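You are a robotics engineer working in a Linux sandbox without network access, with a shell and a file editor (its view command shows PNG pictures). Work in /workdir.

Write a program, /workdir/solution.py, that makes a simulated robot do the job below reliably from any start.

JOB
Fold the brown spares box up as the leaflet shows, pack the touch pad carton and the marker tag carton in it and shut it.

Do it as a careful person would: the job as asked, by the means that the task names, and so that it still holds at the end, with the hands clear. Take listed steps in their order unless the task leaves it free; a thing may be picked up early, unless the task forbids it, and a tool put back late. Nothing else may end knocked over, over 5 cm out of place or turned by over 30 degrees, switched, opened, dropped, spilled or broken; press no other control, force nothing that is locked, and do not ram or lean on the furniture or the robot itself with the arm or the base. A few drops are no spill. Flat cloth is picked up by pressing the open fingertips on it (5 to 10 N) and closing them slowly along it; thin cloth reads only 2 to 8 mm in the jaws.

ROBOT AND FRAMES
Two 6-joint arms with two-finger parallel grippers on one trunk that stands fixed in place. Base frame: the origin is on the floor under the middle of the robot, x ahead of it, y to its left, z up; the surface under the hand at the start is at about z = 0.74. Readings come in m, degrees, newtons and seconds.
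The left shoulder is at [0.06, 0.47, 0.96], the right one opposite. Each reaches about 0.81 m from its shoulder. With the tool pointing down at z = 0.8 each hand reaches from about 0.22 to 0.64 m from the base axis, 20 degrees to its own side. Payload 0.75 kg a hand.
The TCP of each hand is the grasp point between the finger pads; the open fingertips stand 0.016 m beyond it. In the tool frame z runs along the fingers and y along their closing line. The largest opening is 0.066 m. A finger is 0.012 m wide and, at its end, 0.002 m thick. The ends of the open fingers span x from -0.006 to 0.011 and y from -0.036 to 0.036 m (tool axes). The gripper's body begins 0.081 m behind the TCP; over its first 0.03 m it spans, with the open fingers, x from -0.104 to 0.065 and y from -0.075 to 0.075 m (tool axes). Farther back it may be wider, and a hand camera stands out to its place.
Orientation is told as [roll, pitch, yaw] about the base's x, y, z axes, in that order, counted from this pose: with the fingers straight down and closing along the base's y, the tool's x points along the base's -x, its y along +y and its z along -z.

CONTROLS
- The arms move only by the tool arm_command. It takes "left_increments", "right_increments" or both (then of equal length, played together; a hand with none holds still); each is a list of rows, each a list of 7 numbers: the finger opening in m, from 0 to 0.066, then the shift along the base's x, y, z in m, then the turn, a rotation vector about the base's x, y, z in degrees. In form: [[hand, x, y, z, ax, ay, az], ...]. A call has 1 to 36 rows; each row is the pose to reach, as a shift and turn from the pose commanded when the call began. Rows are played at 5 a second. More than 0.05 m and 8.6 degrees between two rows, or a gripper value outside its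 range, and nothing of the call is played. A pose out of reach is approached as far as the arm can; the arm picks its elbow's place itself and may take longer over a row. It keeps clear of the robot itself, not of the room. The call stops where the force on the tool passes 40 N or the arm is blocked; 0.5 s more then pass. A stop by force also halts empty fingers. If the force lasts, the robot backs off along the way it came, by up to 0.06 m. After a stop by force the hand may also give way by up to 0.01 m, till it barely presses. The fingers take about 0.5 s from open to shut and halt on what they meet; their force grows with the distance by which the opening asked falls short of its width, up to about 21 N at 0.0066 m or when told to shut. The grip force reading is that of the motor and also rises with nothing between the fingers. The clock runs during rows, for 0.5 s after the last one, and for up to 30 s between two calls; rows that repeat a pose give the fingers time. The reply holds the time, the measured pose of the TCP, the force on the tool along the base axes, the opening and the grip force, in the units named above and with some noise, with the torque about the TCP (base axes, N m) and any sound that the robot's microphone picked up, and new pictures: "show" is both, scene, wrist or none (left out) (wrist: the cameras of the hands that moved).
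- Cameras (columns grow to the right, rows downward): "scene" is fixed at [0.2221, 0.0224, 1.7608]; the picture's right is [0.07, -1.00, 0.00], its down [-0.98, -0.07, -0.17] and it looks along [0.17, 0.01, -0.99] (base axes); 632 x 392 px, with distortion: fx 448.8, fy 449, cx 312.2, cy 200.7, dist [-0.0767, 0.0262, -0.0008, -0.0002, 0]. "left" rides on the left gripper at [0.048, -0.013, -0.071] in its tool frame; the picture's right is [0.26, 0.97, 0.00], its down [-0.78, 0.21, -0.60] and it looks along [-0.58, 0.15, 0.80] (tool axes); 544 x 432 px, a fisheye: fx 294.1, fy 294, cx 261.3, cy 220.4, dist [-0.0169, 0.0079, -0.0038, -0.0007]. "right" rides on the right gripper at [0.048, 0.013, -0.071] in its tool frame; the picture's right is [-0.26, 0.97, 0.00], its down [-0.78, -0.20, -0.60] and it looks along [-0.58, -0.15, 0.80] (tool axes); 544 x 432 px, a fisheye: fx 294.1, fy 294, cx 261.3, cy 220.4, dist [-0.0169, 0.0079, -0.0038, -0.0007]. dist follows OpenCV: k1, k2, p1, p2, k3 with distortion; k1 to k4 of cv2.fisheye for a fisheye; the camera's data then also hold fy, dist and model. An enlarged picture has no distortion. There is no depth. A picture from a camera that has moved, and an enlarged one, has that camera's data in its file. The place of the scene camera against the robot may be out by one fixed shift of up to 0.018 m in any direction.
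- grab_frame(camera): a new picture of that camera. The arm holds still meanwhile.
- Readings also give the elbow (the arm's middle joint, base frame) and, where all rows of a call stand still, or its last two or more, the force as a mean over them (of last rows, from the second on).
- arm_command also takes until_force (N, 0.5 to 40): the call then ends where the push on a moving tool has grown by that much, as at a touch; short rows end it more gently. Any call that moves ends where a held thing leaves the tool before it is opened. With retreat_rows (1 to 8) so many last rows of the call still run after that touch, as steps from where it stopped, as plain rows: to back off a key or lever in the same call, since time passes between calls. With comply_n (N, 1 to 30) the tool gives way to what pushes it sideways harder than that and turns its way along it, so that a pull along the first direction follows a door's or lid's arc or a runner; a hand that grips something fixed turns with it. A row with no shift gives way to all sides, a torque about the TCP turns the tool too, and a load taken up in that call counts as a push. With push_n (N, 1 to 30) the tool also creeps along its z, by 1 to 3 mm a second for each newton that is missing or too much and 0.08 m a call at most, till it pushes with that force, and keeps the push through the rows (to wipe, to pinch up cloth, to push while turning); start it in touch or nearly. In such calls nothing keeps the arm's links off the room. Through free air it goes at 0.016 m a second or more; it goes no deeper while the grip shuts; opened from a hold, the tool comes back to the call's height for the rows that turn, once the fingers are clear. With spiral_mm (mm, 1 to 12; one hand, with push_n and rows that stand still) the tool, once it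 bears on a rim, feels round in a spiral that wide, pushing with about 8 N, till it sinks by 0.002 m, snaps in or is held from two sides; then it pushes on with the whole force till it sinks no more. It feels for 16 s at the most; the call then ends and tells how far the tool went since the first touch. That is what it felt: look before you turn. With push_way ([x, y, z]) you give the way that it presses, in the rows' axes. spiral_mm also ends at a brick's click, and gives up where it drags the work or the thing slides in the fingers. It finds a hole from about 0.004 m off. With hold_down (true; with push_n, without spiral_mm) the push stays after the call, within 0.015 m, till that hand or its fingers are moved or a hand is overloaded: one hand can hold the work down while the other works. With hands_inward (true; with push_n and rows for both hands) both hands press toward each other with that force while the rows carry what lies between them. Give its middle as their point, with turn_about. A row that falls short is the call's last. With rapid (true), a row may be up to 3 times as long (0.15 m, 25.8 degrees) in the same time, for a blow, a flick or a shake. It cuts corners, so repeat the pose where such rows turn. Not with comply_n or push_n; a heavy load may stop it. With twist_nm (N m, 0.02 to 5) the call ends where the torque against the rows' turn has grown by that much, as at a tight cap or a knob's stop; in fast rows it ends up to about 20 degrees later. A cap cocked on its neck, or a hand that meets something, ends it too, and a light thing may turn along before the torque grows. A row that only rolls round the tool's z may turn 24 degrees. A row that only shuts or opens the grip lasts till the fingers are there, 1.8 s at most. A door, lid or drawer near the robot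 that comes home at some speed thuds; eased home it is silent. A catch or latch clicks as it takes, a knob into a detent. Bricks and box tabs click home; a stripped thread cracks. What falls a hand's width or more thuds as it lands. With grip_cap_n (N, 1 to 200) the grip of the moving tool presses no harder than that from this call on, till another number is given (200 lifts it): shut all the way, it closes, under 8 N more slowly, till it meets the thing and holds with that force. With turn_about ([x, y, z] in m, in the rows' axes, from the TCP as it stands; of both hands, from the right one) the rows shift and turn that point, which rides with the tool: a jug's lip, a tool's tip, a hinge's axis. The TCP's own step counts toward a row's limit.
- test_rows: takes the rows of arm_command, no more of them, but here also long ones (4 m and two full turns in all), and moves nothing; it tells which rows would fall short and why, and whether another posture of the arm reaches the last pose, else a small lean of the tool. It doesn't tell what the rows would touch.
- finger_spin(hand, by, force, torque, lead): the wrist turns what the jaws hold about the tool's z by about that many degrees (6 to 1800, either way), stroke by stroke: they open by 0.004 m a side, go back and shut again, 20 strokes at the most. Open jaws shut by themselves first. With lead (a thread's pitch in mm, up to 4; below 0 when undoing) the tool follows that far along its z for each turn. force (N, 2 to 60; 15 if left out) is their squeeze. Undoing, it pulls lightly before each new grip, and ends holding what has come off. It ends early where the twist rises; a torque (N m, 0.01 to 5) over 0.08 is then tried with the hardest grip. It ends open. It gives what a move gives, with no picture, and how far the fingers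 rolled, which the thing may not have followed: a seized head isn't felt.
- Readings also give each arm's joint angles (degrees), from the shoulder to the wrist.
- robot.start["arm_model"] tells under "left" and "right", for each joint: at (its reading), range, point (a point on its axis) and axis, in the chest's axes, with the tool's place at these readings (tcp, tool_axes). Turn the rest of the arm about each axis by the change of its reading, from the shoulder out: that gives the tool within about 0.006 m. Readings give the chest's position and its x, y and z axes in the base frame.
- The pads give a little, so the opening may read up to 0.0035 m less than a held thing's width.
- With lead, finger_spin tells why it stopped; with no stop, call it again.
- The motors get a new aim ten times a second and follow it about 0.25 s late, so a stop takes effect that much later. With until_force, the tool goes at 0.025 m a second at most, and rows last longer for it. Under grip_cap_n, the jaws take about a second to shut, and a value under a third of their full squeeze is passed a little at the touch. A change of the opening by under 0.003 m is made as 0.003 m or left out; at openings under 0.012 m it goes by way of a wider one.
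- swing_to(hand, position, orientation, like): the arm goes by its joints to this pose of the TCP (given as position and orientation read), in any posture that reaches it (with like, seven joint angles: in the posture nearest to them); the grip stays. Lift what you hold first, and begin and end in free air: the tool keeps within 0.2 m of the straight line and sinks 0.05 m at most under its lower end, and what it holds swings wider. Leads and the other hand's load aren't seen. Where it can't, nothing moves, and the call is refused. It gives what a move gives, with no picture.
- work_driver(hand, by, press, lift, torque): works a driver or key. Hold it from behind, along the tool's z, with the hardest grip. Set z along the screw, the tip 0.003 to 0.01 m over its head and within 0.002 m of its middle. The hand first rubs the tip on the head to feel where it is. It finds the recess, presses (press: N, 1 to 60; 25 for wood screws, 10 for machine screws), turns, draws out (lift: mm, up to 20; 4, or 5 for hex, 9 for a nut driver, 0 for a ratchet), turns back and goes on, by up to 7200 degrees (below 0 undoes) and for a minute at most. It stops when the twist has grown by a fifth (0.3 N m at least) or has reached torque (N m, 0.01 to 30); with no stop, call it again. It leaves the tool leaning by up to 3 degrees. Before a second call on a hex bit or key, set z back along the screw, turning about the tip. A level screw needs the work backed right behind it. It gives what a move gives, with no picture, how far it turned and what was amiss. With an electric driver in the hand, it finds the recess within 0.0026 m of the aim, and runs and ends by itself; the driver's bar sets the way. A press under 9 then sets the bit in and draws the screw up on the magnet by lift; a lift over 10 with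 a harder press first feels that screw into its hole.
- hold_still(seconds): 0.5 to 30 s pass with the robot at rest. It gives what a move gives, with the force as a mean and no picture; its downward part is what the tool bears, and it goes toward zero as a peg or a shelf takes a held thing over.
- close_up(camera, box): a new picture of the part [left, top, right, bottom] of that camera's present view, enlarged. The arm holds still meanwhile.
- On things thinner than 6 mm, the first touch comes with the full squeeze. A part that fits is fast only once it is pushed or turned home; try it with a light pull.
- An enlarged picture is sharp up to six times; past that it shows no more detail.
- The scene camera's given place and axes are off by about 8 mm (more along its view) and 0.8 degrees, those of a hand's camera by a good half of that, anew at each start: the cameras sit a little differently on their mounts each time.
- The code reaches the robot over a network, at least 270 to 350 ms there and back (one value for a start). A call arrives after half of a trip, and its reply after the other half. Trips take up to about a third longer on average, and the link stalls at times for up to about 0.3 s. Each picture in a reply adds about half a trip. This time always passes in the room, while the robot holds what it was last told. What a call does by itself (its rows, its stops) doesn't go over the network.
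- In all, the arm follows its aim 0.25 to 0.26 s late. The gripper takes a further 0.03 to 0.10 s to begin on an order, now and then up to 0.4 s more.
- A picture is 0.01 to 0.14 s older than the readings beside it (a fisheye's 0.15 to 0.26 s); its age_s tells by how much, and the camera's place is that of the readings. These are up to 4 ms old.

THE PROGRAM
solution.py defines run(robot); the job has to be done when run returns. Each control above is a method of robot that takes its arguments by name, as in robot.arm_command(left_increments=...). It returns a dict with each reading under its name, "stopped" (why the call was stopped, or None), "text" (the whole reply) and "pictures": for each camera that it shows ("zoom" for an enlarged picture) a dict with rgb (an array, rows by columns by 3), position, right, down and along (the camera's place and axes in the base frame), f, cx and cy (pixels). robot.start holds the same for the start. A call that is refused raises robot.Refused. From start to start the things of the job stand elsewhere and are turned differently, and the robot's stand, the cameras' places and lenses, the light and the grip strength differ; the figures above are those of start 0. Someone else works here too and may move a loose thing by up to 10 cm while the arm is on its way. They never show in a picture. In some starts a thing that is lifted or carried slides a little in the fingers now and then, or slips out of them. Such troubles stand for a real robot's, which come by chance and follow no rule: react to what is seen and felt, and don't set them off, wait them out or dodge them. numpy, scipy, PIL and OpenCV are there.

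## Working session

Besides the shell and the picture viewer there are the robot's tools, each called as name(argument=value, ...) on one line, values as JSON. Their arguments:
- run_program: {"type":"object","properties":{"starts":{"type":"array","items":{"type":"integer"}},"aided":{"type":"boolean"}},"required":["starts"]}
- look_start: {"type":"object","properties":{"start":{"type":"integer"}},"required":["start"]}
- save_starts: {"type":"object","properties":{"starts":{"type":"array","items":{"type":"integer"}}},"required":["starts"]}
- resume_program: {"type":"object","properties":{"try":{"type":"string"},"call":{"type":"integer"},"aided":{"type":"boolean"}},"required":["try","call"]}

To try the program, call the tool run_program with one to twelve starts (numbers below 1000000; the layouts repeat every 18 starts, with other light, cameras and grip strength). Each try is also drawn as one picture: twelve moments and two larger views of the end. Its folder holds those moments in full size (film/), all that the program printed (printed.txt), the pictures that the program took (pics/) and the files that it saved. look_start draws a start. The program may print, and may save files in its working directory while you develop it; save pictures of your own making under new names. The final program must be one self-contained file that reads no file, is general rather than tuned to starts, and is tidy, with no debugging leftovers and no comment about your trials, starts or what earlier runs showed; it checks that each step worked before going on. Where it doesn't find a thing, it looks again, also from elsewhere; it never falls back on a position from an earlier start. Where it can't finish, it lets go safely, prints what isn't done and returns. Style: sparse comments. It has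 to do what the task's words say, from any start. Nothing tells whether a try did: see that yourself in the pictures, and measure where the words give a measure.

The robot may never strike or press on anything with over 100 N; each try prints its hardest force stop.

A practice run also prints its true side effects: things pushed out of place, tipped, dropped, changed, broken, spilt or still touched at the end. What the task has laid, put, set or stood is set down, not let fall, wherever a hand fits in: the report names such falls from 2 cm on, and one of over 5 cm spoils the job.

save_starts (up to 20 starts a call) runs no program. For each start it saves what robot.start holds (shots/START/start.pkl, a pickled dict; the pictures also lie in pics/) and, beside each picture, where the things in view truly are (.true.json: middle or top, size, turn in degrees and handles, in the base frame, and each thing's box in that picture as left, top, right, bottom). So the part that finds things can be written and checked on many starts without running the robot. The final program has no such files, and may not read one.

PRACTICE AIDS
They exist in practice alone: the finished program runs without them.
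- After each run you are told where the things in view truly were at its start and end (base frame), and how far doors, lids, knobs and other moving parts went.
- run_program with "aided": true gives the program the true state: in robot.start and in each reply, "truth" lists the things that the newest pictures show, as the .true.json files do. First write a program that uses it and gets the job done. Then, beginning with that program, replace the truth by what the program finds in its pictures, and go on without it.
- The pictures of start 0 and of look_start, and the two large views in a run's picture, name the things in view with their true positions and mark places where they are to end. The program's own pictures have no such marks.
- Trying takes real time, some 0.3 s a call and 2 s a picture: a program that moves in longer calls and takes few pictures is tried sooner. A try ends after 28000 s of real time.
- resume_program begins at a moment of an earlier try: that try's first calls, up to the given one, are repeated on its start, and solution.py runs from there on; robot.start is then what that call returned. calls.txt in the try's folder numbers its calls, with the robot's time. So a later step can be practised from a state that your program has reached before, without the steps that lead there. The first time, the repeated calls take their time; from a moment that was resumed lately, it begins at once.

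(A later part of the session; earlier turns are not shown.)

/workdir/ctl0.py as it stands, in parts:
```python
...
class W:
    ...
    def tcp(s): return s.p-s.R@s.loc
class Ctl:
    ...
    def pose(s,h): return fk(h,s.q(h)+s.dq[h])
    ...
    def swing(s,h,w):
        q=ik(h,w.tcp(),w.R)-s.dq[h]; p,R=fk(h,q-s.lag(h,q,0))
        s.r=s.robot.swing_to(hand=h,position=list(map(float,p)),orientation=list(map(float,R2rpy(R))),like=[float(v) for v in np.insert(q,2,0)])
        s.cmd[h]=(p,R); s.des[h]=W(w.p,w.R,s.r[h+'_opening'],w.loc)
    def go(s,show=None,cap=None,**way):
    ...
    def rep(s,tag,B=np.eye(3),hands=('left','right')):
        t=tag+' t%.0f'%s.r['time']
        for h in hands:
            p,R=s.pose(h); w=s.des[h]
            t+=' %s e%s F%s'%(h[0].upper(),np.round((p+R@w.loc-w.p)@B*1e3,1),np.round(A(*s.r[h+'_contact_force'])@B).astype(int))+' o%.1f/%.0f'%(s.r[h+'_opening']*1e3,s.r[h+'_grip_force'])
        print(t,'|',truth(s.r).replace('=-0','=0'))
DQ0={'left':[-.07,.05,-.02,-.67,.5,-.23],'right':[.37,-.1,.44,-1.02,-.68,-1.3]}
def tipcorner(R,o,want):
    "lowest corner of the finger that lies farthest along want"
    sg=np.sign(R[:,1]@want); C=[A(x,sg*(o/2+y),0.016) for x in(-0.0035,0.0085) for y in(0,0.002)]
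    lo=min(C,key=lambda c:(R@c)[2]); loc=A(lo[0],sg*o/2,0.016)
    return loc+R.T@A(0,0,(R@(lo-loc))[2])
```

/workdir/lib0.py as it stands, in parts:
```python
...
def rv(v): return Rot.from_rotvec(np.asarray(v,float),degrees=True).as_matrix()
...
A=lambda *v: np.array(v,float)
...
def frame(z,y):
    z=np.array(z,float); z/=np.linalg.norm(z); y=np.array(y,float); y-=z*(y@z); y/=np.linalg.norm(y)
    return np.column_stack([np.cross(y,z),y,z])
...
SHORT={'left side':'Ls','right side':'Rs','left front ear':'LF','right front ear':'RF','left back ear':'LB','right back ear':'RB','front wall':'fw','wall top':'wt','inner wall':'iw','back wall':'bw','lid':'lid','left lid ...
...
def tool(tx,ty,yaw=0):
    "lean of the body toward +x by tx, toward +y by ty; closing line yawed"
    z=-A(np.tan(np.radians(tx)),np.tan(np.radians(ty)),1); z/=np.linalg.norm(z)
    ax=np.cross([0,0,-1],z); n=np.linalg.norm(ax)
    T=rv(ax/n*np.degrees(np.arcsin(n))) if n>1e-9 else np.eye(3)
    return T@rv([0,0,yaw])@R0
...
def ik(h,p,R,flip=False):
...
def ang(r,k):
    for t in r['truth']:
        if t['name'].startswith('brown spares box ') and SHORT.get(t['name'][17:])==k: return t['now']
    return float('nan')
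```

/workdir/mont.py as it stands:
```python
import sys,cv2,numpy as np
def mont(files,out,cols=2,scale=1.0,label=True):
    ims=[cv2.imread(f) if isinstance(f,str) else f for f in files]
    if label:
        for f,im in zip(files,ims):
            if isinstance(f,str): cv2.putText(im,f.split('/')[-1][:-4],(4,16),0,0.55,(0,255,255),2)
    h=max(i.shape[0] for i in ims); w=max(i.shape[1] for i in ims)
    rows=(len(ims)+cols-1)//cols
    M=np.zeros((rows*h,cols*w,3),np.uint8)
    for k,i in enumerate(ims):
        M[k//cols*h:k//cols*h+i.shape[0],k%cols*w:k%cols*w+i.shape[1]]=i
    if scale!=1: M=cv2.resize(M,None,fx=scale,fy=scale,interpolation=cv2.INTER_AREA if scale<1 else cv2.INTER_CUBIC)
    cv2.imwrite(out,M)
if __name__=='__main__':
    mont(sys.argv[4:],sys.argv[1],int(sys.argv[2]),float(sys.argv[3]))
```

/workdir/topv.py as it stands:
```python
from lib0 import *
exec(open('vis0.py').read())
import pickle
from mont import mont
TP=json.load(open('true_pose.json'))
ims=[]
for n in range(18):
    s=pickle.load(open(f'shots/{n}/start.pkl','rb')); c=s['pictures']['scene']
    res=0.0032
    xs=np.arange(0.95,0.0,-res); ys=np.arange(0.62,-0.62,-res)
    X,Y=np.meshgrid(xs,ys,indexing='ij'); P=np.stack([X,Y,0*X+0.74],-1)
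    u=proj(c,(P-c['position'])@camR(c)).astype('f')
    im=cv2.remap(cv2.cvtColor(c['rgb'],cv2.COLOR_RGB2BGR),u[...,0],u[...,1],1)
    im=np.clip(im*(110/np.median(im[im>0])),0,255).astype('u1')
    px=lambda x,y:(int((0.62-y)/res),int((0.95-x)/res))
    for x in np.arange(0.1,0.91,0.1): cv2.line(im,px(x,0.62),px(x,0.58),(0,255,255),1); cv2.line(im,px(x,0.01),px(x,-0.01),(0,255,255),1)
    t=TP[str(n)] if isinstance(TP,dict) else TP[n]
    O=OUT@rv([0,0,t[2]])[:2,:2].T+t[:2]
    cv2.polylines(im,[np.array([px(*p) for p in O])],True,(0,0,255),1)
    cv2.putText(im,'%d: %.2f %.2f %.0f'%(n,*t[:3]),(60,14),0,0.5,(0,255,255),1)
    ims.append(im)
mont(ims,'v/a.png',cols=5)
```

View /workdir/v/a.png

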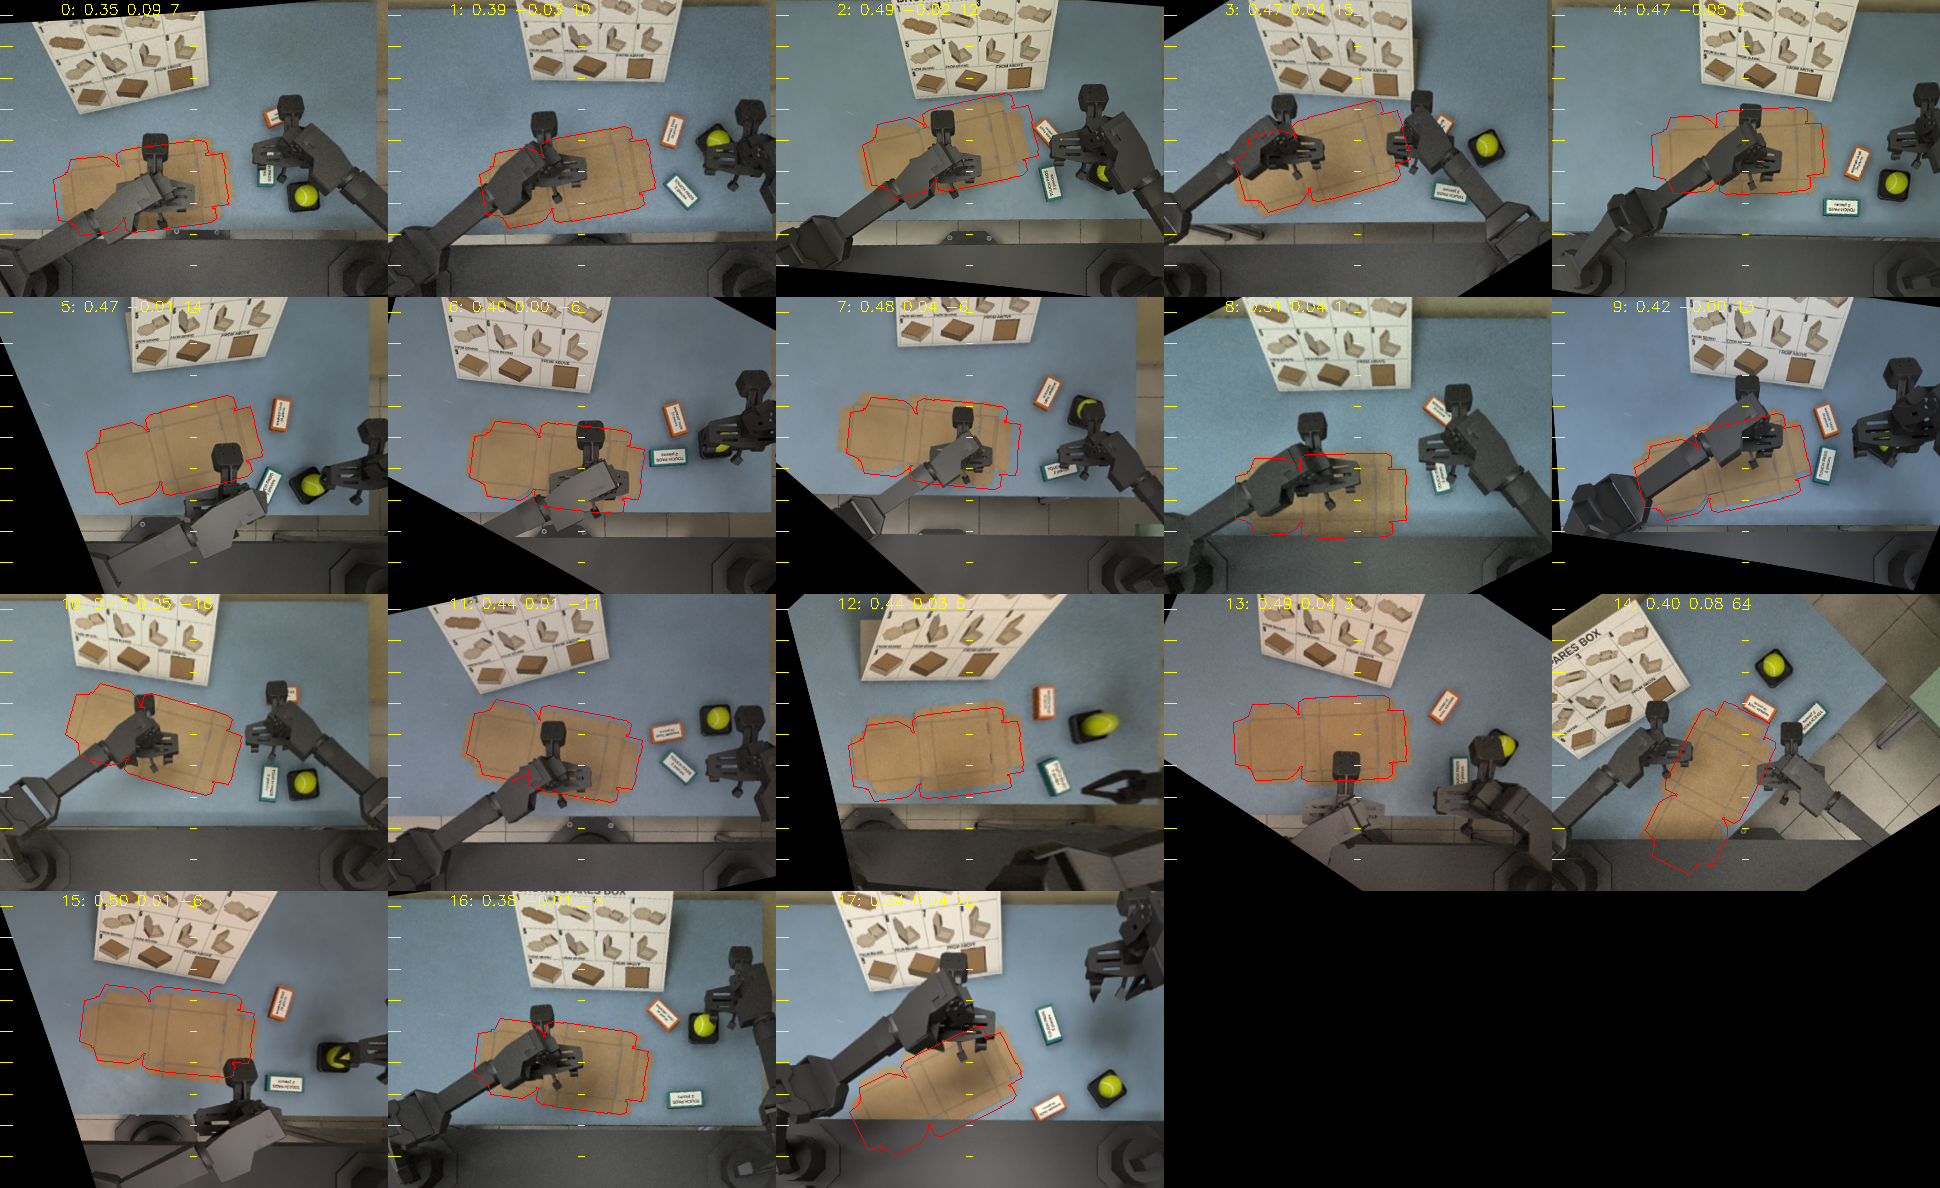

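```bash
cd /workdir && cat > e6.py <<'E'
def run(robot):
    g=Ctl(robot,DQ0); o=A(0.3532,0.09,0.7405); B=rv([0,0,7.14])
    def P(tip,R,op,loc=(0.0025,0,0.016),F=(0,0,0),**k): return W(o+B@A(*tip)/1e3,B@R,op,loc,F=B@A(*F),**k)
    RR=lambda a: rv([0,-a,0])@frame(tool(0,-25)[:,2],[1,0,0])
    RL=lambda b: rv([0,b,0])@frame(tool(0,25)[:,2],[-1,0,0])
    la=lambda op:A(-0.0035,-op/2,0.016)
    lb=A(-0.0035,-0.033,0.016)
    g.swing('left',P((143,45,100),RL(15),0.066,lb))
    g.swing('right',P((73,-30,100),RR(-3),0.066,la(0.066)))
    F=(0,0,-18)
    g.go(right=[P((73,-30,15),RR(-4),0.066,la(0.066),wait=2),P((73,-30,3),RR(-4),0.066,la(0.066),step=0.004),P((73,-30,2),RR(-4),0.066,la(0.066),F=F)],
         left=[P((143,45,15),RL(15),0.066,lb),P((143,45,1),RL(15),0.066,lb,step=0.004)],show='wrist'); g.rep('down',B)
    g.go(right=[P((73,-30,2),RR(-4),0.0,la(0.062),wait=5,F=F)],cap=8); g.rep('pinch',B)
    op=g.r['right_opening']
    g.go(right=[P((73,-30,2),RR(a),0.0,la(op),F=F) for a in (-2,0,2,4,5)],show='both'); g.rep('lift',B)
    g.go(left=[P((132.5,45,1),RL(15),0.066,lb,step=0.004),P((132.5,45,2),RL(15),0.066,lb,F=(-3,0,0))],show='wrist'); g.rep('under',B)
    g.go(right=[P((73,-30,2),RR(5),0.066,la(0.066),F=(0,0,-22),wait=2)]); g.rep('let go',B)
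    lc=A(-0.0035,-0.033,0.008)
    def arc(t,f=7):
        a=np.radians(t-1.8); b=np.interp(t,[50,80],[15,0])
        return P((86.5+48.3*np.cos(a),45,1.5+48.3*np.sin(a)),RL(b),0.066,lc,F=(-f*np.sin(a)-3*np.cos(a)*(f>0),0,f*np.cos(a)))
    t=10
    for top,back in ((20,10),(30,12),(50,20),(80,40)):
        g.go(left=[arc(a) for a in range(t+5,top+1,5)],show='wrist'); g.rep('up%d'%top,B)
        if back>10: g.go(left=[arc(a,f) for a,f in zip(np.linspace(top,back,5),(5,3,2,1,0.01))]); g.rep(' back%d'%back,B)
        t=back if back>10 else top
    if ang(g.r,'Rs')<30: return
    g.go(left=[P((150,60,100),RL(0),0.066,lb)]); g.rep('free',B)
    g.go(left=[P((150,200,150),RL(0),0.066,lb)])
    def cl(t,op,r=8,**k):
        a=np.radians(t); return P((86.5+r*np.cos(a),-30,1.5+r*np.sin(a)),RR(t-90),op,(-0.0035,0,0.016),**k)
    g.go(right=[P((73,-30,8),RR(0),0.066,la(0.066)),cl(85,0.003,jump=False,step=0.005),cl(90,0,wait=2)],cap=200,show='wrist'); g.rep('clamp',B,['right'])
    for top in (100,110,120,130,135):
        g.go(right=[cl(90,0,wait=2),cl(top,0,F=(0,0,-3))]); g.rep('over%d'%top,B,['right'])
        g.go(right=[cl(90,0),cl(90,0.05,r=12,wait=2)]); g.rep('  rel',B,[])
    for k in range(3):
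        g.r=robot.hold_still(seconds=20); g.rep('wait',B,[])
E
cat lib0.py ctl0.py e6.py > solution.py
cat > chk.py <<'E'
exec(open('solution.py').read())
o=A(0.3532,0.09,0.7405); B=rv([0,0,7.14])
RR=lambda a: rv([0,-a,0])@frame(tool(0,-25)[:,2],[1,0,0])
RL=lambda b: rv([0,b,0])@frame(tool(0,25)[:,2],[-1,0,0])
for h,t,R in (('left',(143,45,100),RL(15)),('left',(143,45,1),RL(15)),('right',(73,-30,100),RR(-3)),('right',(73,-30,0),RR(-3)),('right',(86,-30,8),RR(45))):
    w=W(o+B@A(*t)/1e3,B@R,0.066,(-0.0035,-0.033,0.016)); print(h,ik(h,w.tcp(),w.R))
import pickle; s=pickle.load(open('shots/0/start.pkl','rb')); print([j['range'] for j in s['arm_model']['left']['joints']] if 'joints' in s['arm_model']['left'] else s['arm_model']['left'])
E
python chk.py
```

```text
left [ 27.5143  35.5764  80.115   32.0486  65.027  113.9863]
left [ 27.5143  46.0285  82.0772  36.101   54.7252 105.954 ]
right None
right None
right [  57.6536   53.9967   72.1749  -69.5299   13.9502 -166.9686]
{'at': [60.41, 14.74, 0.0, 71.28, 0.19, 94.81, 60.1], 'range': [[-175.0, 175.0], [-104.0, 70.0], [0.0, 0.0], [2.0, 178.0], [-175.0, 175.0], [-105.0, 126.0], [-175.0, 175.0]], 'point': [[0.06, 0.47, -0.048], [0.06, 0.47, 0.0], [0.06, 0.47, 0.0], [0.1261, 0.3535, 0.275], [0.2247, 0.18, 0.2889], [0.2739, 0.0933, 0.2958], [0.2729, 0.0944, 0.1911]], 'axis': [[0.0, 0.0, -1.0], [0.8696, 0.4938, 0.0], [0.0, 0.0, 0.0], [0.8696, 0.4938, 0.0], [-0.4926, 0.8675, -0.0694], [0.8697, 0.4936, -0.0033], [0.01, -0.011, 0.9999]], 'slides': [False, False, False, False, False, False, False], 'tcp': [0.272, 0.0955, 0.0961], 'tool_axes': [[-0.9999, 0.0047, 0.0092], [0.0048, 0.9999, 0.0109], [-0.0092, 0.011, -0.9999]]}
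```

```bash
cd /workdir && sed -i 's/,-30,/,-70,/g; s/,45,/,5,/g; s/tool(0,-25)/tool(0,-35)/; s/(150,60,100)/(150,20,100)/' e6.py chk.py && cat lib0.py ctl0.py e6.py > solution.py && python chk.py | head -5
```

```text
left [ 31.1625  40.0873  71.8078  31.3438  66.5028 119.2884]
left [ 31.1625  49.9544  73.9016  34.9083  56.4702 111.858 ]
right [ 41.7483  56.8023  44.1897  33.5844  63.8239 114.4711]
right [ 41.7483  66.2808  45.01    37.0865  55.4109 107.5716]
right [ 50.8486  48.8846  86.6809 175.3427  10.198  -56.1637]
```

```bash
cd /workdir && python - <<'E'
s=open('e6.py').read()
i=s.index("    g.go(left=[P((150,20,100)")
s=s[:i]+'''    g.go(left=[P((150,5,70),RL(0),0.066,lb)]); g.rep('free',B)
    g.go(right=[P((73,-70,70),RR(5),0.066,la(0.066)),P((20,-150,120),RR(5),0.066,la(0.066))])
    RC=lambda a: rv([0,-a,0])@frame([0,0,-1],[-1,0,0])
    def cl(t,op,r=8,**k):
        a=np.radians(t); return P((86.5+r*np.cos(a),20,1.5+r*np.sin(a)),RC(t-90),op,**k)
    g.go(left=[cl(80,0.066,r=70),cl(80,0.066),cl(80,0,wait=3)],cap=200,show='wrist'); g.rep('clamp',B,['left'])
    for top in (100,110,120,130,138):
        g.go(left=[cl(90,0,wait=2),cl(top,0,F=(0,0,-3))]); g.rep('over%d'%top,B,['left'])
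        g.go(left=[cl(90,0),cl(90,0.05,r=12,wait=2)]); g.rep('  rel',B,[])
    for k in range(3):
        g.r=robot.hold_still(seconds=20); g.rep('wait',B,[])
'''
open('e6.py','w').write(s)
E
cat lib0.py ctl0.py e6.py > solution.py
```

```text
(no output)
```

run_program(starts=[0], aided=true)

```text
start 0: the program ran to its end; ended at 30 s after 14 calls; force stops 0; side effects: flat box is still touched; picture: runs/011_start0/film.png
truly, at the start (base frame, m): brown spares box middle [0.353, 0.09, 0.741], turned 7.0 degrees; touch pad carton middle [0.399, -0.21, 0.749], turned 90.0 degrees; brown spares box inside top [0.353, 0.092, 0.743], turned 7.0 degrees; marker tag carton middle [0.566, -0.256, 0.749], turned 21.0 degrees; tennis ball middle [0.31, -0.326, 0.777], turned -84.0 degrees; brown spares box inner wall middle [0.374, -0.079, 0.741], turned to 0.0 degrees (shut 90.0, open 0.0); brown spares box wall top middle [0.371, -0.052, 0.741], turned to -0.0 degrees (shut 90.0, open 0.0); small black dish middle [0.31, -0.326, 0.75], turned -84.0 degrees; brown spares box front wall middle [0.368, -0.025, 0.741], turned to -0.0 degrees (shut 90.0, open 0.0); brown spares box left front ear middle [0.258, -0.04, 0.741], turned to -0.0 degrees (shut 90.0, open 0.0); brown spares box right front ear middle [0.477, -0.013, 0.741], turned to -0.0 degrees (shut 90.0, open 0.0); brown spares box left side middle [0.243, 0.076, 0.741], turned to 0.0 degrees (shut 90.0, open 0.0); brown spares box left back ear middle [0.229, 0.19, 0.741], turned to 0.0 degrees (shut 90.0, open 0.0); brown spares box back wall middle [0.339, 0.205, 0.741], turned to -0.0 degrees (shut 90.0, open 0.0); brown spares box right side middle [0.463, 0.104, 0.741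], turned to 0.0 degrees (shut 90.0, open 0.0); brown spares box right back ear middle [0.448, 0.218, 0.741], turned to 0.0 degrees (shut 90.0, open 0.0)
truly, at the end (base frame, m): brown spares box middle [0.348, 0.071, 0.741], turned 16.0 degrees; touch pad carton middle [0.399, -0.21, 0.749], turned 90.0 degrees; brown spares box inside top [0.348, 0.072, 0.743], turned 16.0 degrees; marker tag carton middle [0.566, -0.256, 0.749], turned 21.0 degrees; brown spares box right front ear middle [0.487, -0.012, 0.742], turned to 0.1 degrees (shut 90.0, open 0.0); brown spares box right side middle [0.455, 0.101, 0.741], turned to 0.0 degrees (shut 90.0, open 0.0); brown spares box front wall middle [0.38, -0.041, 0.742], turned to 0.1 degrees (shut 90.0, open 0.0); brown spares box right back ear middle [0.423, 0.212, 0.742], turned to 0.0 degrees (shut 90.0, open 0.0); brown spares box wall top middle [0.388, -0.067, 0.742], turned to -0.0 degrees (shut 90.0, open 0.0); brown spares box inner wall middle [0.395, -0.093, 0.742], turned to -0.0 degrees (shut 90.0, open 0.0); brown spares box back wall middle [0.317, 0.182, 0.742], turned to 0.0 degrees (shut 90.0, open 0.0); brown spares box left side middle [0.242, 0.04, 0.742], turned to 0.0 degrees (shut 90.0, open 0.0); brown spares box left front ear middle [0.274, -0.073, 0.742], turned to 0.0 degrees (shut 90.0, open 0.0); brown spares box right lid wing middle [0.382, 0.319, 0.742], turned to 0.0 degrees (shut 90.0, open 0.0); brown spares box left back ear middle [0.211, 0.151, 0.742], turned to 0.2 degrees (shut 90.0, open 0.0); brown spares box lid middle [0.286, 0.288, 0.742], turned to -0.0 degrees (shut 90.0, open 0.0)
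truly, parts that move: brown spares box inner wall turns from 90 (shut) to 0 (open) degrees: 0 at the start, 0 to 0 on the way, -0 at the end; brown spares box wall top turns from 90 (shut) to 0 (open) degrees: -0 at the start, -0 to -0 on the way, -0 at the end; brown spares box front wall turns from 90 (shut) to 0 (open) degrees: -0 at the start, -0 to 0.1 on the way, 0.1 at the end; brown spares box left front ear turns from 90 (shut) to 0 (open) degrees: -0 at the start, -0 to -0 on the way, 0 at the end; brown spares box right front ear turns from 90 (shut) to 0 (open) degrees: -0 at the start, -0 to 0.1 on the way, 0.1 at the end; brown spares box left side turns from 90 (shut) to 0 (open) degrees: 0 at the start, 0 to 0 on the way, 0 at the end; brown spares box left back ear turns from 90 (shut) to 0 (open) degrees: 0 at the start, 0 to 0.2 on the way, 0.2 at the end; brown spares box back wall turns from 90 (shut) to 0 (open) degrees: -0 at the start, -0 to -0 on the way, 0 at the end
down t7 L e[-0.9 -0.2 -0.6] F[-8  7  4] o66.0/0 R e[-0.1 -2.2 -0.9] F[ 6  8 15] o66.0/0 | box [0.353, 0.09, 0.741] 7.0 t0 
pinch t9 L e[-0.4 -0.4 -0.7] F[-6  4  4] o66.0/0 R e[-0.3 -2.2 -0.9] F[ 0  3 17] o60.4/8 | box [0.354, 0.09, 0.741] 7.0 t0 
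lift t12 L e[-0.3 -0.8 -0.9] F[-4  3  3] o66.0/0 R e[-5.9 -2.3 -2.6] F[-1  1 14] o32.8/1 | box [0.359, 0.091, 0.741] 8.0 t0 
under t14 L e[5.5 4.9 0.8] F[11 -5 -6] o66.0/0 R e[-9.1 -0.8 -4.9] F[-2  1 15] o0.0/16 | box [0.36, 0.084, 0.741] 15.0 t0 Rs=1
let go t15 L e[-7.1 -6.4  1.5] F[10 -7 -5] o66.0/0 R e[  7.4 -10.   -0.8] F[-7 -3 20] o64.2/0 | box [0.349, 0.071, 0.741] 16.0 t0 Rs=1
up20 t17 L e[-15.1 -16.8   9.3] F[ 8 -7 -7] o66.0/0 R e[  7.4 -10.   -0.8] F[-8 -5 18] o64.4/0 | box [0.349, 0.071, 0.741] 16.0 t0 Rs=1
up30 t18 L e[-17.5 -18.1   8.7] F[10 -9 -6] o66.0/0 R e[  7.5 -10.   -0.8] F[-7 -4 20] o64.4/0 | box [0.349, 0.071, 0.741] 16.0 t0 Rs=1
 back12 t20 L e[-10.4  -6.3   0.1] F[-9  7  4] o65.8/0 R e[  7.4 -10.1  -0.8] F[-6 -3 19] o64.4/0 | box [0.349, 0.071, 0.741] 16.0 t0 
up50 t22 L e[-20.7 -19.6   6.6] F[ 10 -10  -6] o66.0/0 R e[  7.4 -10.1  -0.8] F[-5 -3 20] o64.6/0 | box [0.348, 0.071, 0.741] 16.0 t0 
 back20 t24 L e[-11.4  -6.2   0.2] F[-8  7  4] o66.0/0 R e[  7.5 -10.1  -0.8] F[-4 -2 20] o64.6/0 | box [0.348, 0.071, 0.741] 16.0 t0 
up80 t28 L e[-24.  -14.4  -0.7] F[ 8 -8 -6] o66.0/0 R e[  7.5 -10.1  -0.9] F[-3 -1 19] o64.8/0 | box [0.348, 0.071, 0.741] 16.0 t0 
 back40 t30 L e[-8.5 -3.8 -0.8] F[-9  7  3] o66.0/0 R e[  7.5 -10.1  -0.9] F[-3 -1 20] o64.8/0 | box [0.348, 0.071, 0.741] 16.0 t0
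```

```bash
cd /workdir && ls runs/011_start0/pics/*.png | head -20; rm -f v/a.png; python mont.py v/a.png 3 0.9 $(ls runs/011_start0/pics/*.png | sed -n 4,9p)
```

```text
runs/011_start0/pics/000_left.png
runs/011_start0/pics/000_right.png
runs/011_start0/pics/000_scene.png
runs/011_start0/pics/003_left.png
runs/011_start0/pics/003_right.png
runs/011_start0/pics/006_right.png
runs/011_start0/pics/006_scene.png
runs/011_start0/pics/007_left.png
runs/011_start0/pics/009_left.png
runs/011_start0/pics/010_left.png
runs/011_start0/pics/013_left.png
runs/011_start0/pics/016_left.png
```

View /workdir/v/a.png

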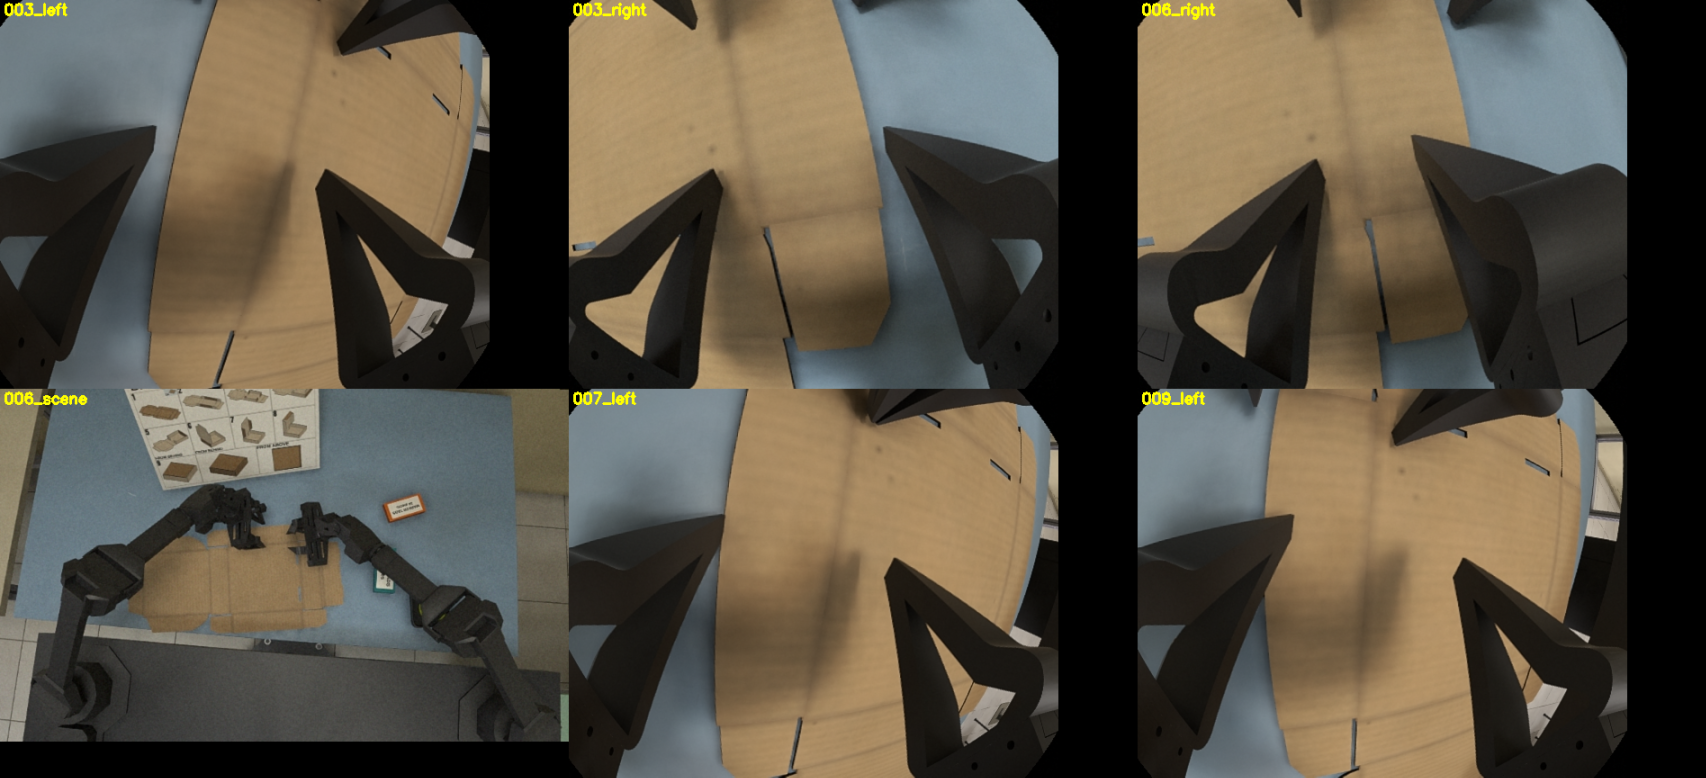

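```bash
cd /workdir && cat > e7.py <<'E'
def run(robot):
    g=Ctl(robot,DQ0); o=A(0.3532,0.09,0.7405); B=rv([0,0,7.14]); H=['left']
    def P(tip,R,op,loc=(0.0025,0,0.016),F=(0,0,0),**k): return W(o+B@A(*tip)/1e3,B@R,op,loc,F=B@A(*F),**k)
    g.swing('right',W((0.3,-0.3,0.95),tool(0,-10,30),0.066))
    R=lambda a: rv([a,0,0])@frame(tool(-12,0)[:,2],[0,1,0])
    lx=tipcorner(R(0),0.066,A(0,1,0))[0]; la=lambda op:A(lx,-op/2,0.016)
    g.swing('left',P((104,81,100),R(-3),0.066,la(0.066)))
    F=(0,0,-16)
    def tilt():
        y=(B.T@g.pose('left')[1])[:,1]; return np.degrees(np.arcsin(y[2]))
    for top in (10,20,30,40):
        g.go(left=[P((104,81,15),R(-4),0.066,la(0.066),wait=2),P((104,81,3),R(-4),0.066,la(0.066),step=0.004),P((104,81,2),R(-4),0.066,la(0.066),F=F)])
        g.go(left=[P((104,81,2),R(-4),0.0,la(0.062),wait=5,F=F)],cap=7,show='wrist' if top==10 else None); g.rep('pinch %.1f'%tilt(),B,H)
        op=g.r['left_opening']; t='';
        for a in list(range(0,top+1,5))+list(range(top-5,-1,-5)):
            g.go(left=[P((104,81,2),R(a),0.0,la(op),F=F)]); t+=' %d:%.1f,%.1f,o%.0f'%(a,tilt(),ang(g.r,'RB'),g.r['left_opening']*1e3)
            if g.r['left_opening']<op-0.012: break
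            if a==top:
                g.go(left=[P((104,81,2),R(a),0.066,la(0.066),F=F,wait=1)]); t+=' | rel %.1f'%ang(g.r,'RB')
                break
        print(t)
        g.go(left=[P((104,81,25),R(a),0.066,la(0.066))]); g.r=robot.hold_still(seconds=5); g.rep('free',B,[])
    def cl(t,op,r=8,**k):
        a=np.radians(t); return P((104,88.2+r*np.cos(a),1.5+r*np.sin(a)),R(t-90),op,(lx,0,0.016),**k)
    if ang(g.r,'RB')<12: return
    g.go(left=[P((104,83,15),R(-4),0.066,la(0.066),wait=2),P((104,83,3),R(-4),0.066,la(0.066),step=0.004),P((104,83,2),R(-4),0.066,la(0.066),F=F)])
    g.go(left=[P((104,83,2),R(-4),0.0,la(0.060),wait=5,F=F)],cap=7); op=g.r['left_opening']
    g.go(left=[P((104,83,2),R(20),0.0,la(op),F=F)]); g.rep('ratchet',B,H)
    g.go(left=[cl(90,0,wait=8)],show='wrist'); g.rep('clamp',B,H)
    for top in (90,100,110,120,130):
        g.go(left=[cl(90,0,wait=2),cl(top,0,F=(0,0,-3))],cap=200); g.rep('over%d'%top,B,['left'])
        g.go(left=[cl(85,0),cl(85,0.06,r=12,wait=2)]); g.rep('  rel',B,[])
    for k in range(3):
        g.r=robot.hold_still(seconds=20); g.rep('wait',B,[])
E
cat lib0.py ctl0.py e7.py > solution.py
```

```text
(no output)
```

run_program(starts=[0], aided=true)

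```text
start 0: the program ran to its end; ended at 78 s after 37 calls; force stops 0; side effects: none; picture: runs/012_start0/film.png
truly, at the start (base frame, m): brown spares box middle [0.353, 0.09, 0.741], turned 7.0 degrees; touch pad carton middle [0.399, -0.21, 0.749], turned 90.0 degrees; brown spares box inside top [0.353, 0.092, 0.743], turned 7.0 degrees; marker tag carton middle [0.566, -0.256, 0.749], turned 21.0 degrees; tennis ball middle [0.31, -0.326, 0.777], turned -84.0 degrees; brown spares box inner wall middle [0.374, -0.079, 0.741], turned to 0.0 degrees (shut 90.0, open 0.0); brown spares box wall top middle [0.371, -0.052, 0.741], turned to -0.0 degrees (shut 90.0, open 0.0); small black dish middle [0.31, -0.326, 0.75], turned -84.0 degrees; brown spares box front wall middle [0.368, -0.025, 0.741], turned to -0.0 degrees (shut 90.0, open 0.0); brown spares box left front ear middle [0.258, -0.04, 0.741], turned to -0.0 degrees (shut 90.0, open 0.0); brown spares box right front ear middle [0.477, -0.013, 0.741], turned to -0.0 degrees (shut 90.0, open 0.0); brown spares box left side middle [0.243, 0.076, 0.741], turned to 0.0 degrees (shut 90.0, open 0.0); brown spares box left back ear middle [0.229, 0.19, 0.741], turned to 0.0 degrees (shut 90.0, open 0.0); brown spares box back wall middle [0.339, 0.205, 0.741], turned to -0.0 degrees (shut 90.0, open 0.0); brown spares box right side middle [0.463, 0.104, 0.741], turned to 0.0 degrees (shut 90.0, open 0.0); brown spares box right back ear middle [0.448, 0.218, 0.741], turned to 0.0 degrees (shut 90.0, open 0.0)
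truly, at the end (base frame, m): brown spares box middle [0.363, 0.056, 0.742], turned 8.0 degrees; touch pad carton middle [0.399, -0.21, 0.749], turned 90.0 degrees; brown spares box inside top [0.363, 0.058, 0.743], turned 8.0 degrees; marker tag carton middle [0.566, -0.256, 0.749], turned 21.0 degrees; brown spares box right back ear middle [0.458, 0.184, 0.745], turned to 7.1 degrees (shut 90.0, open 0.0); brown spares box right lid wing middle [0.433, 0.297, 0.742], turned to -0.0 degrees (shut 90.0, open 0.0); brown spares box back wall middle [0.348, 0.171, 0.742], turned to 0.0 degrees (shut 90.0, open 0.0); brown spares box lid middle [0.334, 0.28, 0.742], turned to -0.0 degrees (shut 90.0, open 0.0); brown spares box right side middle [0.473, 0.071, 0.742], turned to 0.0 degrees (shut 90.0, open 0.0); tennis ball middle [0.31, -0.326, 0.777], turned -84.0 degrees; brown spares box lid flap middle [0.32, 0.385, 0.742], turned to 0.0 degrees (shut 90.0, open 0.0); brown spares box left back ear middle [0.239, 0.156, 0.742], turned to 0.1 degrees (shut 90.0, open 0.0); small black dish middle [0.31, -0.326, 0.75], turned -84.0 degrees; brown spares box left lid wing middle [0.233, 0.27, 0.742], turned to -0.0 degrees (shut 90.0, open 0.0); box leaflet middle [0.711, 0.196, 0.873], turned -78.0 degrees; brown spares box left side middle [0.254, 0.041, 0.742], turned to 0.0 degrees (shut 90.0, open 0.0)
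truly, parts that move: brown spares box inner wall turns from 90 (shut) to 0 (open) degrees: 0 at the start, 0 to 0 on the way, 0 at the end; brown spares box wall top turns from 90 (shut) to 0 (open) degrees: -0 at the start, -0 to -0 on the way, -0 at the end; brown spares box front wall turns from 90 (shut) to 0 (open) degrees: -0 at the start, -0 to -0 on the way, -0 at the end; brown spares box left front ear turns from 90 (shut) to 0 (open) degrees: -0 at the start, -0 to -0 on the way, -0 at the end; brown spares box right front ear turns from 90 (shut) to 0 (open) degrees: -0 at the start, -0 to -0 on the way, 0 at the end; brown spares box left side turns from 90 (shut) to 0 (open) degrees: 0 at the start, 0 to 0 on the way, 0 at the end; brown spares box left back ear turns from 90 (shut) to 0 (open) degrees: 0 at the start, 0 to 0.1 on the way, 0.1 at the end; brown spares box back wall turns from 90 (shut) to 0 (open) degrees: -0 at the start, -0 to 0.1 on the way, 0 at the end
pinch -3.1 t9 L e[0.5 6.6 0.7] F[ 0 -1 15] o54.2/6 | box [0.354, 0.092, 0.742] 7.0 t0 
 0:0.9,4.4,o54 5:5.4,8.9,o54 10:10.0,13.4,o54 | rel 0.5
free t22 | box [0.357, 0.085, 0.741] 8.0 t0 
pinch -3.1 t27 L e[1.  5.6 0.6] F[-4  6 15] o52.8/5 | box [0.359, 0.089, 0.741] 8.0 t0 
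 0:0.5,3.7,o52 5:5.1,8.2,o52 10:9.9,12.9,o52 15:14.3,17.3,o52 20:19.1,22.1,o52 | rel 1.7
free t41 | box [0.36, 0.08, 0.741] 9.0 t0 RB=4
pinch -3.2 t47 L e[-0.1  3.7  0.9] F[-5  6 15] o50.8/5 | box [0.362, 0.085, 0.742] 9.0 t0 
 0:0.8,3.9,o48 5:5.3,8.4,o48 10:9.7,12.7,o48 15:14.3,17.3,o48 20:19.0,22.0,o48 25:23.5,26.4,o48 30:27.9,30.8,o48 | rel 1.3
free t64 | box [0.361, 0.079, 0.742] 8.0 t0 RB=8
pinch -2.9 t70 L e[2.6 8.7 2.5] F[-6  9 21] o46.0/2 | box [0.365, 0.076, 0.742] 8.0 t0 RB=4
 0:0.5,-0.0,o29
free t78 | box [0.363, 0.056, 0.742] 8.0 t0 RB=7
```

```bash
cd /workdir
cat > box0.py <<'E'
# name: parent, hinge point (mm), outward direction
HINGE={'Rs':('floor',(86.5,0),(1,0)),'Ls':('floor',(-86.5,0),(-1,0)),'RF':('Rs',(0,-88.2),(0,-1)),'LF':('Ls',(0,-88.2),(0,-1)),'RB':('Rs',(0,88.2),(0,1)),'LB':('Ls',(0,88.2),(0,1)),
 'fw':('floor',(0,-91.6),(0,-1)),'wt':('fw',(0,-139.6),(0,-1)),'iw':('wt',(0,-146.5),(0,-1)),'bw':('floor',(0,91.6),(0,1)),'lid':('bw',(0,139.7),(0,1)),'fl':('lid',(0,312.8),(0,1)),'Rw':('lid',(81.8,0),(1,0)),'Lw':('lid',(-81.8,0),(-1,0))}
def frames(a):
    T={'floor':(np.eye(3),np.zeros(3))}
    for k,(par,p,d) in HINGE.items():
        p=A(*p,1.5); R=rv(np.cross([*d,0],[0,0,1])*a.get(k,0)); Rp,tp=T[par]; T[k]=(Rp@R,Rp@(p-R@p)+tp)
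    return T
MID={'Rs':(110.6,0),'Ls':(-110.6,0),'RF':(110.6,-118),'LF':(-110.6,-118),'RB':(110,115.6),'LB':(-110,115.6),'fw':(0,-115.6),'wt':(0,-143),'iw':(0,-170),'bw':(0,115.6),'lid':(0,226.2),'fl':(0,332.5)}
def angles(r): return {SHORT[t['name'][17:]]:t['now'] for t in r['truth'] if t['name'][17:] in SHORT}
def boxpose(r):
    T={t['name']:t for t in r['truth']}; b=T['brown spares box']; a=angles(r); F=frames(a)
    P=[A(0,0)]; Q=[A(*b['centre'][:2])]
    for n,k in SHORT.items():
        if k in a and k in MID and (HINGE[k][0] in a or HINGE[k][0]=='floor') and (k not in('iw','fl') or HINGE[HINGE[k][0]][0] in a):
            P.append((F[k][0]@A(*MID[k],1.5)+F[k][1])[:2]/1e3); Q.append(A(*T['brown spares box '+n]['centre'][:2]))
    P=np.array(P)@[1,1j]; Q=np.array(Q)@[1,1j]
    z=((Q-Q.mean())*np.conj(P-P.mean())).sum()+0.01*np.exp(1j*np.radians(b['yaw'])); z/=abs(z); c=Q.mean()-z*P.mean()
    return A(c.real,c.imag,0.7405),rv([0,0,np.degrees(np.angle(z))])
E
cat > chk.py <<'E'
exec(open('lib0.py').read()); exec(open('box0.py').read())
TP=json.load(open('true_pose.json'))
import glob
for n in (0,3,6,14,17):
    t=json.load(open(f'shots/{n}/pics/000_scene.true.json')) if glob.glob(f'shots/{n}/pics/000_scene.true.json') else None
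    t=t['things'] if isinstance(t,dict) and 'things' in t else t
    o,B=boxpose({'truth':t}); print(o,np.degrees(np.arctan2(B[1,0],B[0,0])),TP[str(n)] if isinstance(TP,dict) else TP[n])
E
python chk.py
```

```text
[0.353  0.0899 0.7405] 7.1618762092306 [0.35316692079021916, 0.09003762759024661, 7.139673325768882]
[0.4661 0.0379 0.7405] 15.341060988804337 [0.46597169459229937, 0.0379749767219822, 15.40788491813147]
[0.4019 0.0006 0.7405] -5.932525162913014 [0.401947311022903, 0.0006455561110495726, -5.910708390071735]
[0.3973 0.082  0.7405] 63.53672603171822 [0.39721137647064375, 0.08202623025784042, 63.521712708942296]
[0.3394 0.0388 0.7405] 26.40036227371041 [0.3394484160257531, 0.03884373363160154, 26.424330363776296]
```

```bash
cd /workdir && cat > e8.py <<'E'
def run(robot):
    g=Ctl(robot,DQ0); o,B=boxpose(g.r)
    def P(tip,R,op,loc=(0.0025,0,0.016),F=(0,0,0),**k): return W(o+B@A(*tip)/1e3,B@R,op,loc,F=B@A(*F),**k)
    RR=lambda a: rv([0,-a,0])@frame(tool(0,-35)[:,2],[1,0,0])
    RL=lambda b: rv([0,b,0])@frame(tool(0,25)[:,2],[-1,0,0])
    la=lambda op:A(-0.0035,-op/2,0.016)
    lb=A(-0.0035,-0.033,0.016); YR,YL=-70,0
    def tilt(h='right'):
        y=(B.T@g.pose(h)[1])[:,1]; return np.degrees(np.arcsin(y[2]))
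    g.swing('left',P((143,YL,100),RL(15),0.066,lb))
    g.swing('right',P((73,YR,100),RR(-3),0.066,la(0.066)))
    for a0,f,cap in ((-3.5,22,7),(-4.5,22,8),(-5.5,26,9),(-2.5,22,7)):
        o,B=boxpose(g.r); F=(0,0,-f)
        g.go(right=[P((72,YR,15),RR(a0),0.066,la(0.066),wait=2),P((72,YR,3),RR(a0),0.066,la(0.066),step=0.004),P((72,YR,2),RR(a0),0.066,la(0.066),F=F)],
         left=[P((143,YL,15),RL(15),0.066,lb),P((143,YL,1),RL(15),0.066,lb,step=0.004)]); g.rep('down %.1f'%tilt(),B)
        g.go(right=[P((72,YR,2),RR(a0),0.0,la(0.063),wait=5,F=F)],cap=cap,show='wrist'); g.rep('pinch %.1f'%tilt(),B,['right'])
        op=g.r['right_opening']; t=''
        for a in (-2,-1,0,1,2,3,4):
            g.go(right=[P((72,YR,2),RR(a),0.0,la(op),F=F)]); t+=' %d:%.1f,%.1f,o%.0f'%(a,tilt(),ang(g.r,'Rs'),g.r['right_opening']*1e3)
            if g.r['right_opening']<op-0.003: break
        print(t)
        if ang(g.r,'Rs')>3: break
        g.go(right=[P((72,YR,20),RR(a),g.r['right_opening'],la(op),step=0.05),P((72,YR,20),RR(a),0.066,la(0.066))],left=[P((143,YL,15),RL(15),0.066,lb)])
    else: return
    o,B=boxpose(g.r)
    g.go(left=[P((133,YL,1),RL(15),0.066,lb,step=0.004),P((133,YL,2),RL(15),0.066,lb,F=(-2,0,0))],show='wrist'); g.rep('under',B)
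    g.go(right=[W(g.des['right'].p,g.des['right'].R,0.066,la(0.066),F=g.des['right'].F,wait=2)]); g.rep('let go',B)
    lc=A(-0.0035,-0.033,0.008)
    def arc(t,f=7):
        a=np.radians(t-1.8); b=np.interp(t,[50,80],[15,0])
        return P((86.5+48.3*np.cos(a),YL,1.5+48.3*np.sin(a)),RL(b),0.066,lc,F=(-f*np.sin(a)-3*np.cos(a)*(f>0),0,f*np.cos(a)))
    t=10
    for top,back in ((20,10),(35,12),(55,20),(80,40)):
        g.go(left=[arc(a) for a in range(t+5,top+1,5)],show='wrist'); g.rep('up%d'%top,B,['left'])
        if ang(g.r,'Rs')<3: return
        if back>10: g.go(left=[arc(a,f) for a,f in zip(np.linspace(top,back,5),(5,3,2,1,0.01))]); g.rep(' back%d'%back,B,['left'])
        t=back if back>10 else top
    if ang(g.r,'Rs')<30: return
    g.go(left=[P((150,YL,70),RL(0),0.066,lb)]); g.rep('free',B,[])
    g.go(right=[P((73,-70,70),RR(5),0.066,la(0.066)),P((20,-150,120),RR(5),0.066,la(0.066))])
    RC=lambda a: rv([0,-a,0])@frame([0,0,-1],[-1,0,0])
    o,B=boxpose(g.r)
    def cl(t,op,r=8,**k):
        a=np.radians(t); return P((86.5+r*np.cos(a),20,1.5+r*np.sin(a)),RC(t-90),op,**k)
    g.go(left=[cl(80,0.066,r=70),cl(80,0.066),cl(80,0,wait=3)],cap=200,show='wrist'); g.rep('clamp',B,['left'])
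    for top in (100,110,120,130,138):
        o,B=boxpose(g.r)
        g.go(left=[cl(90,0,wait=2),cl(top,0,F=(0,0,-3))]); g.rep('over%d'%top,B,['left'])
        g.go(left=[cl(90,0),cl(90,0.05,r=12,wait=2)]); g.rep('  rel',B,[])
    for k in range(3):
        g.r=robot.hold_still(seconds=20); g.rep('wait',B,[])
E
cat lib0.py box0.py ctl0.py e8.py > solution.py
```

```text
(no output)
```

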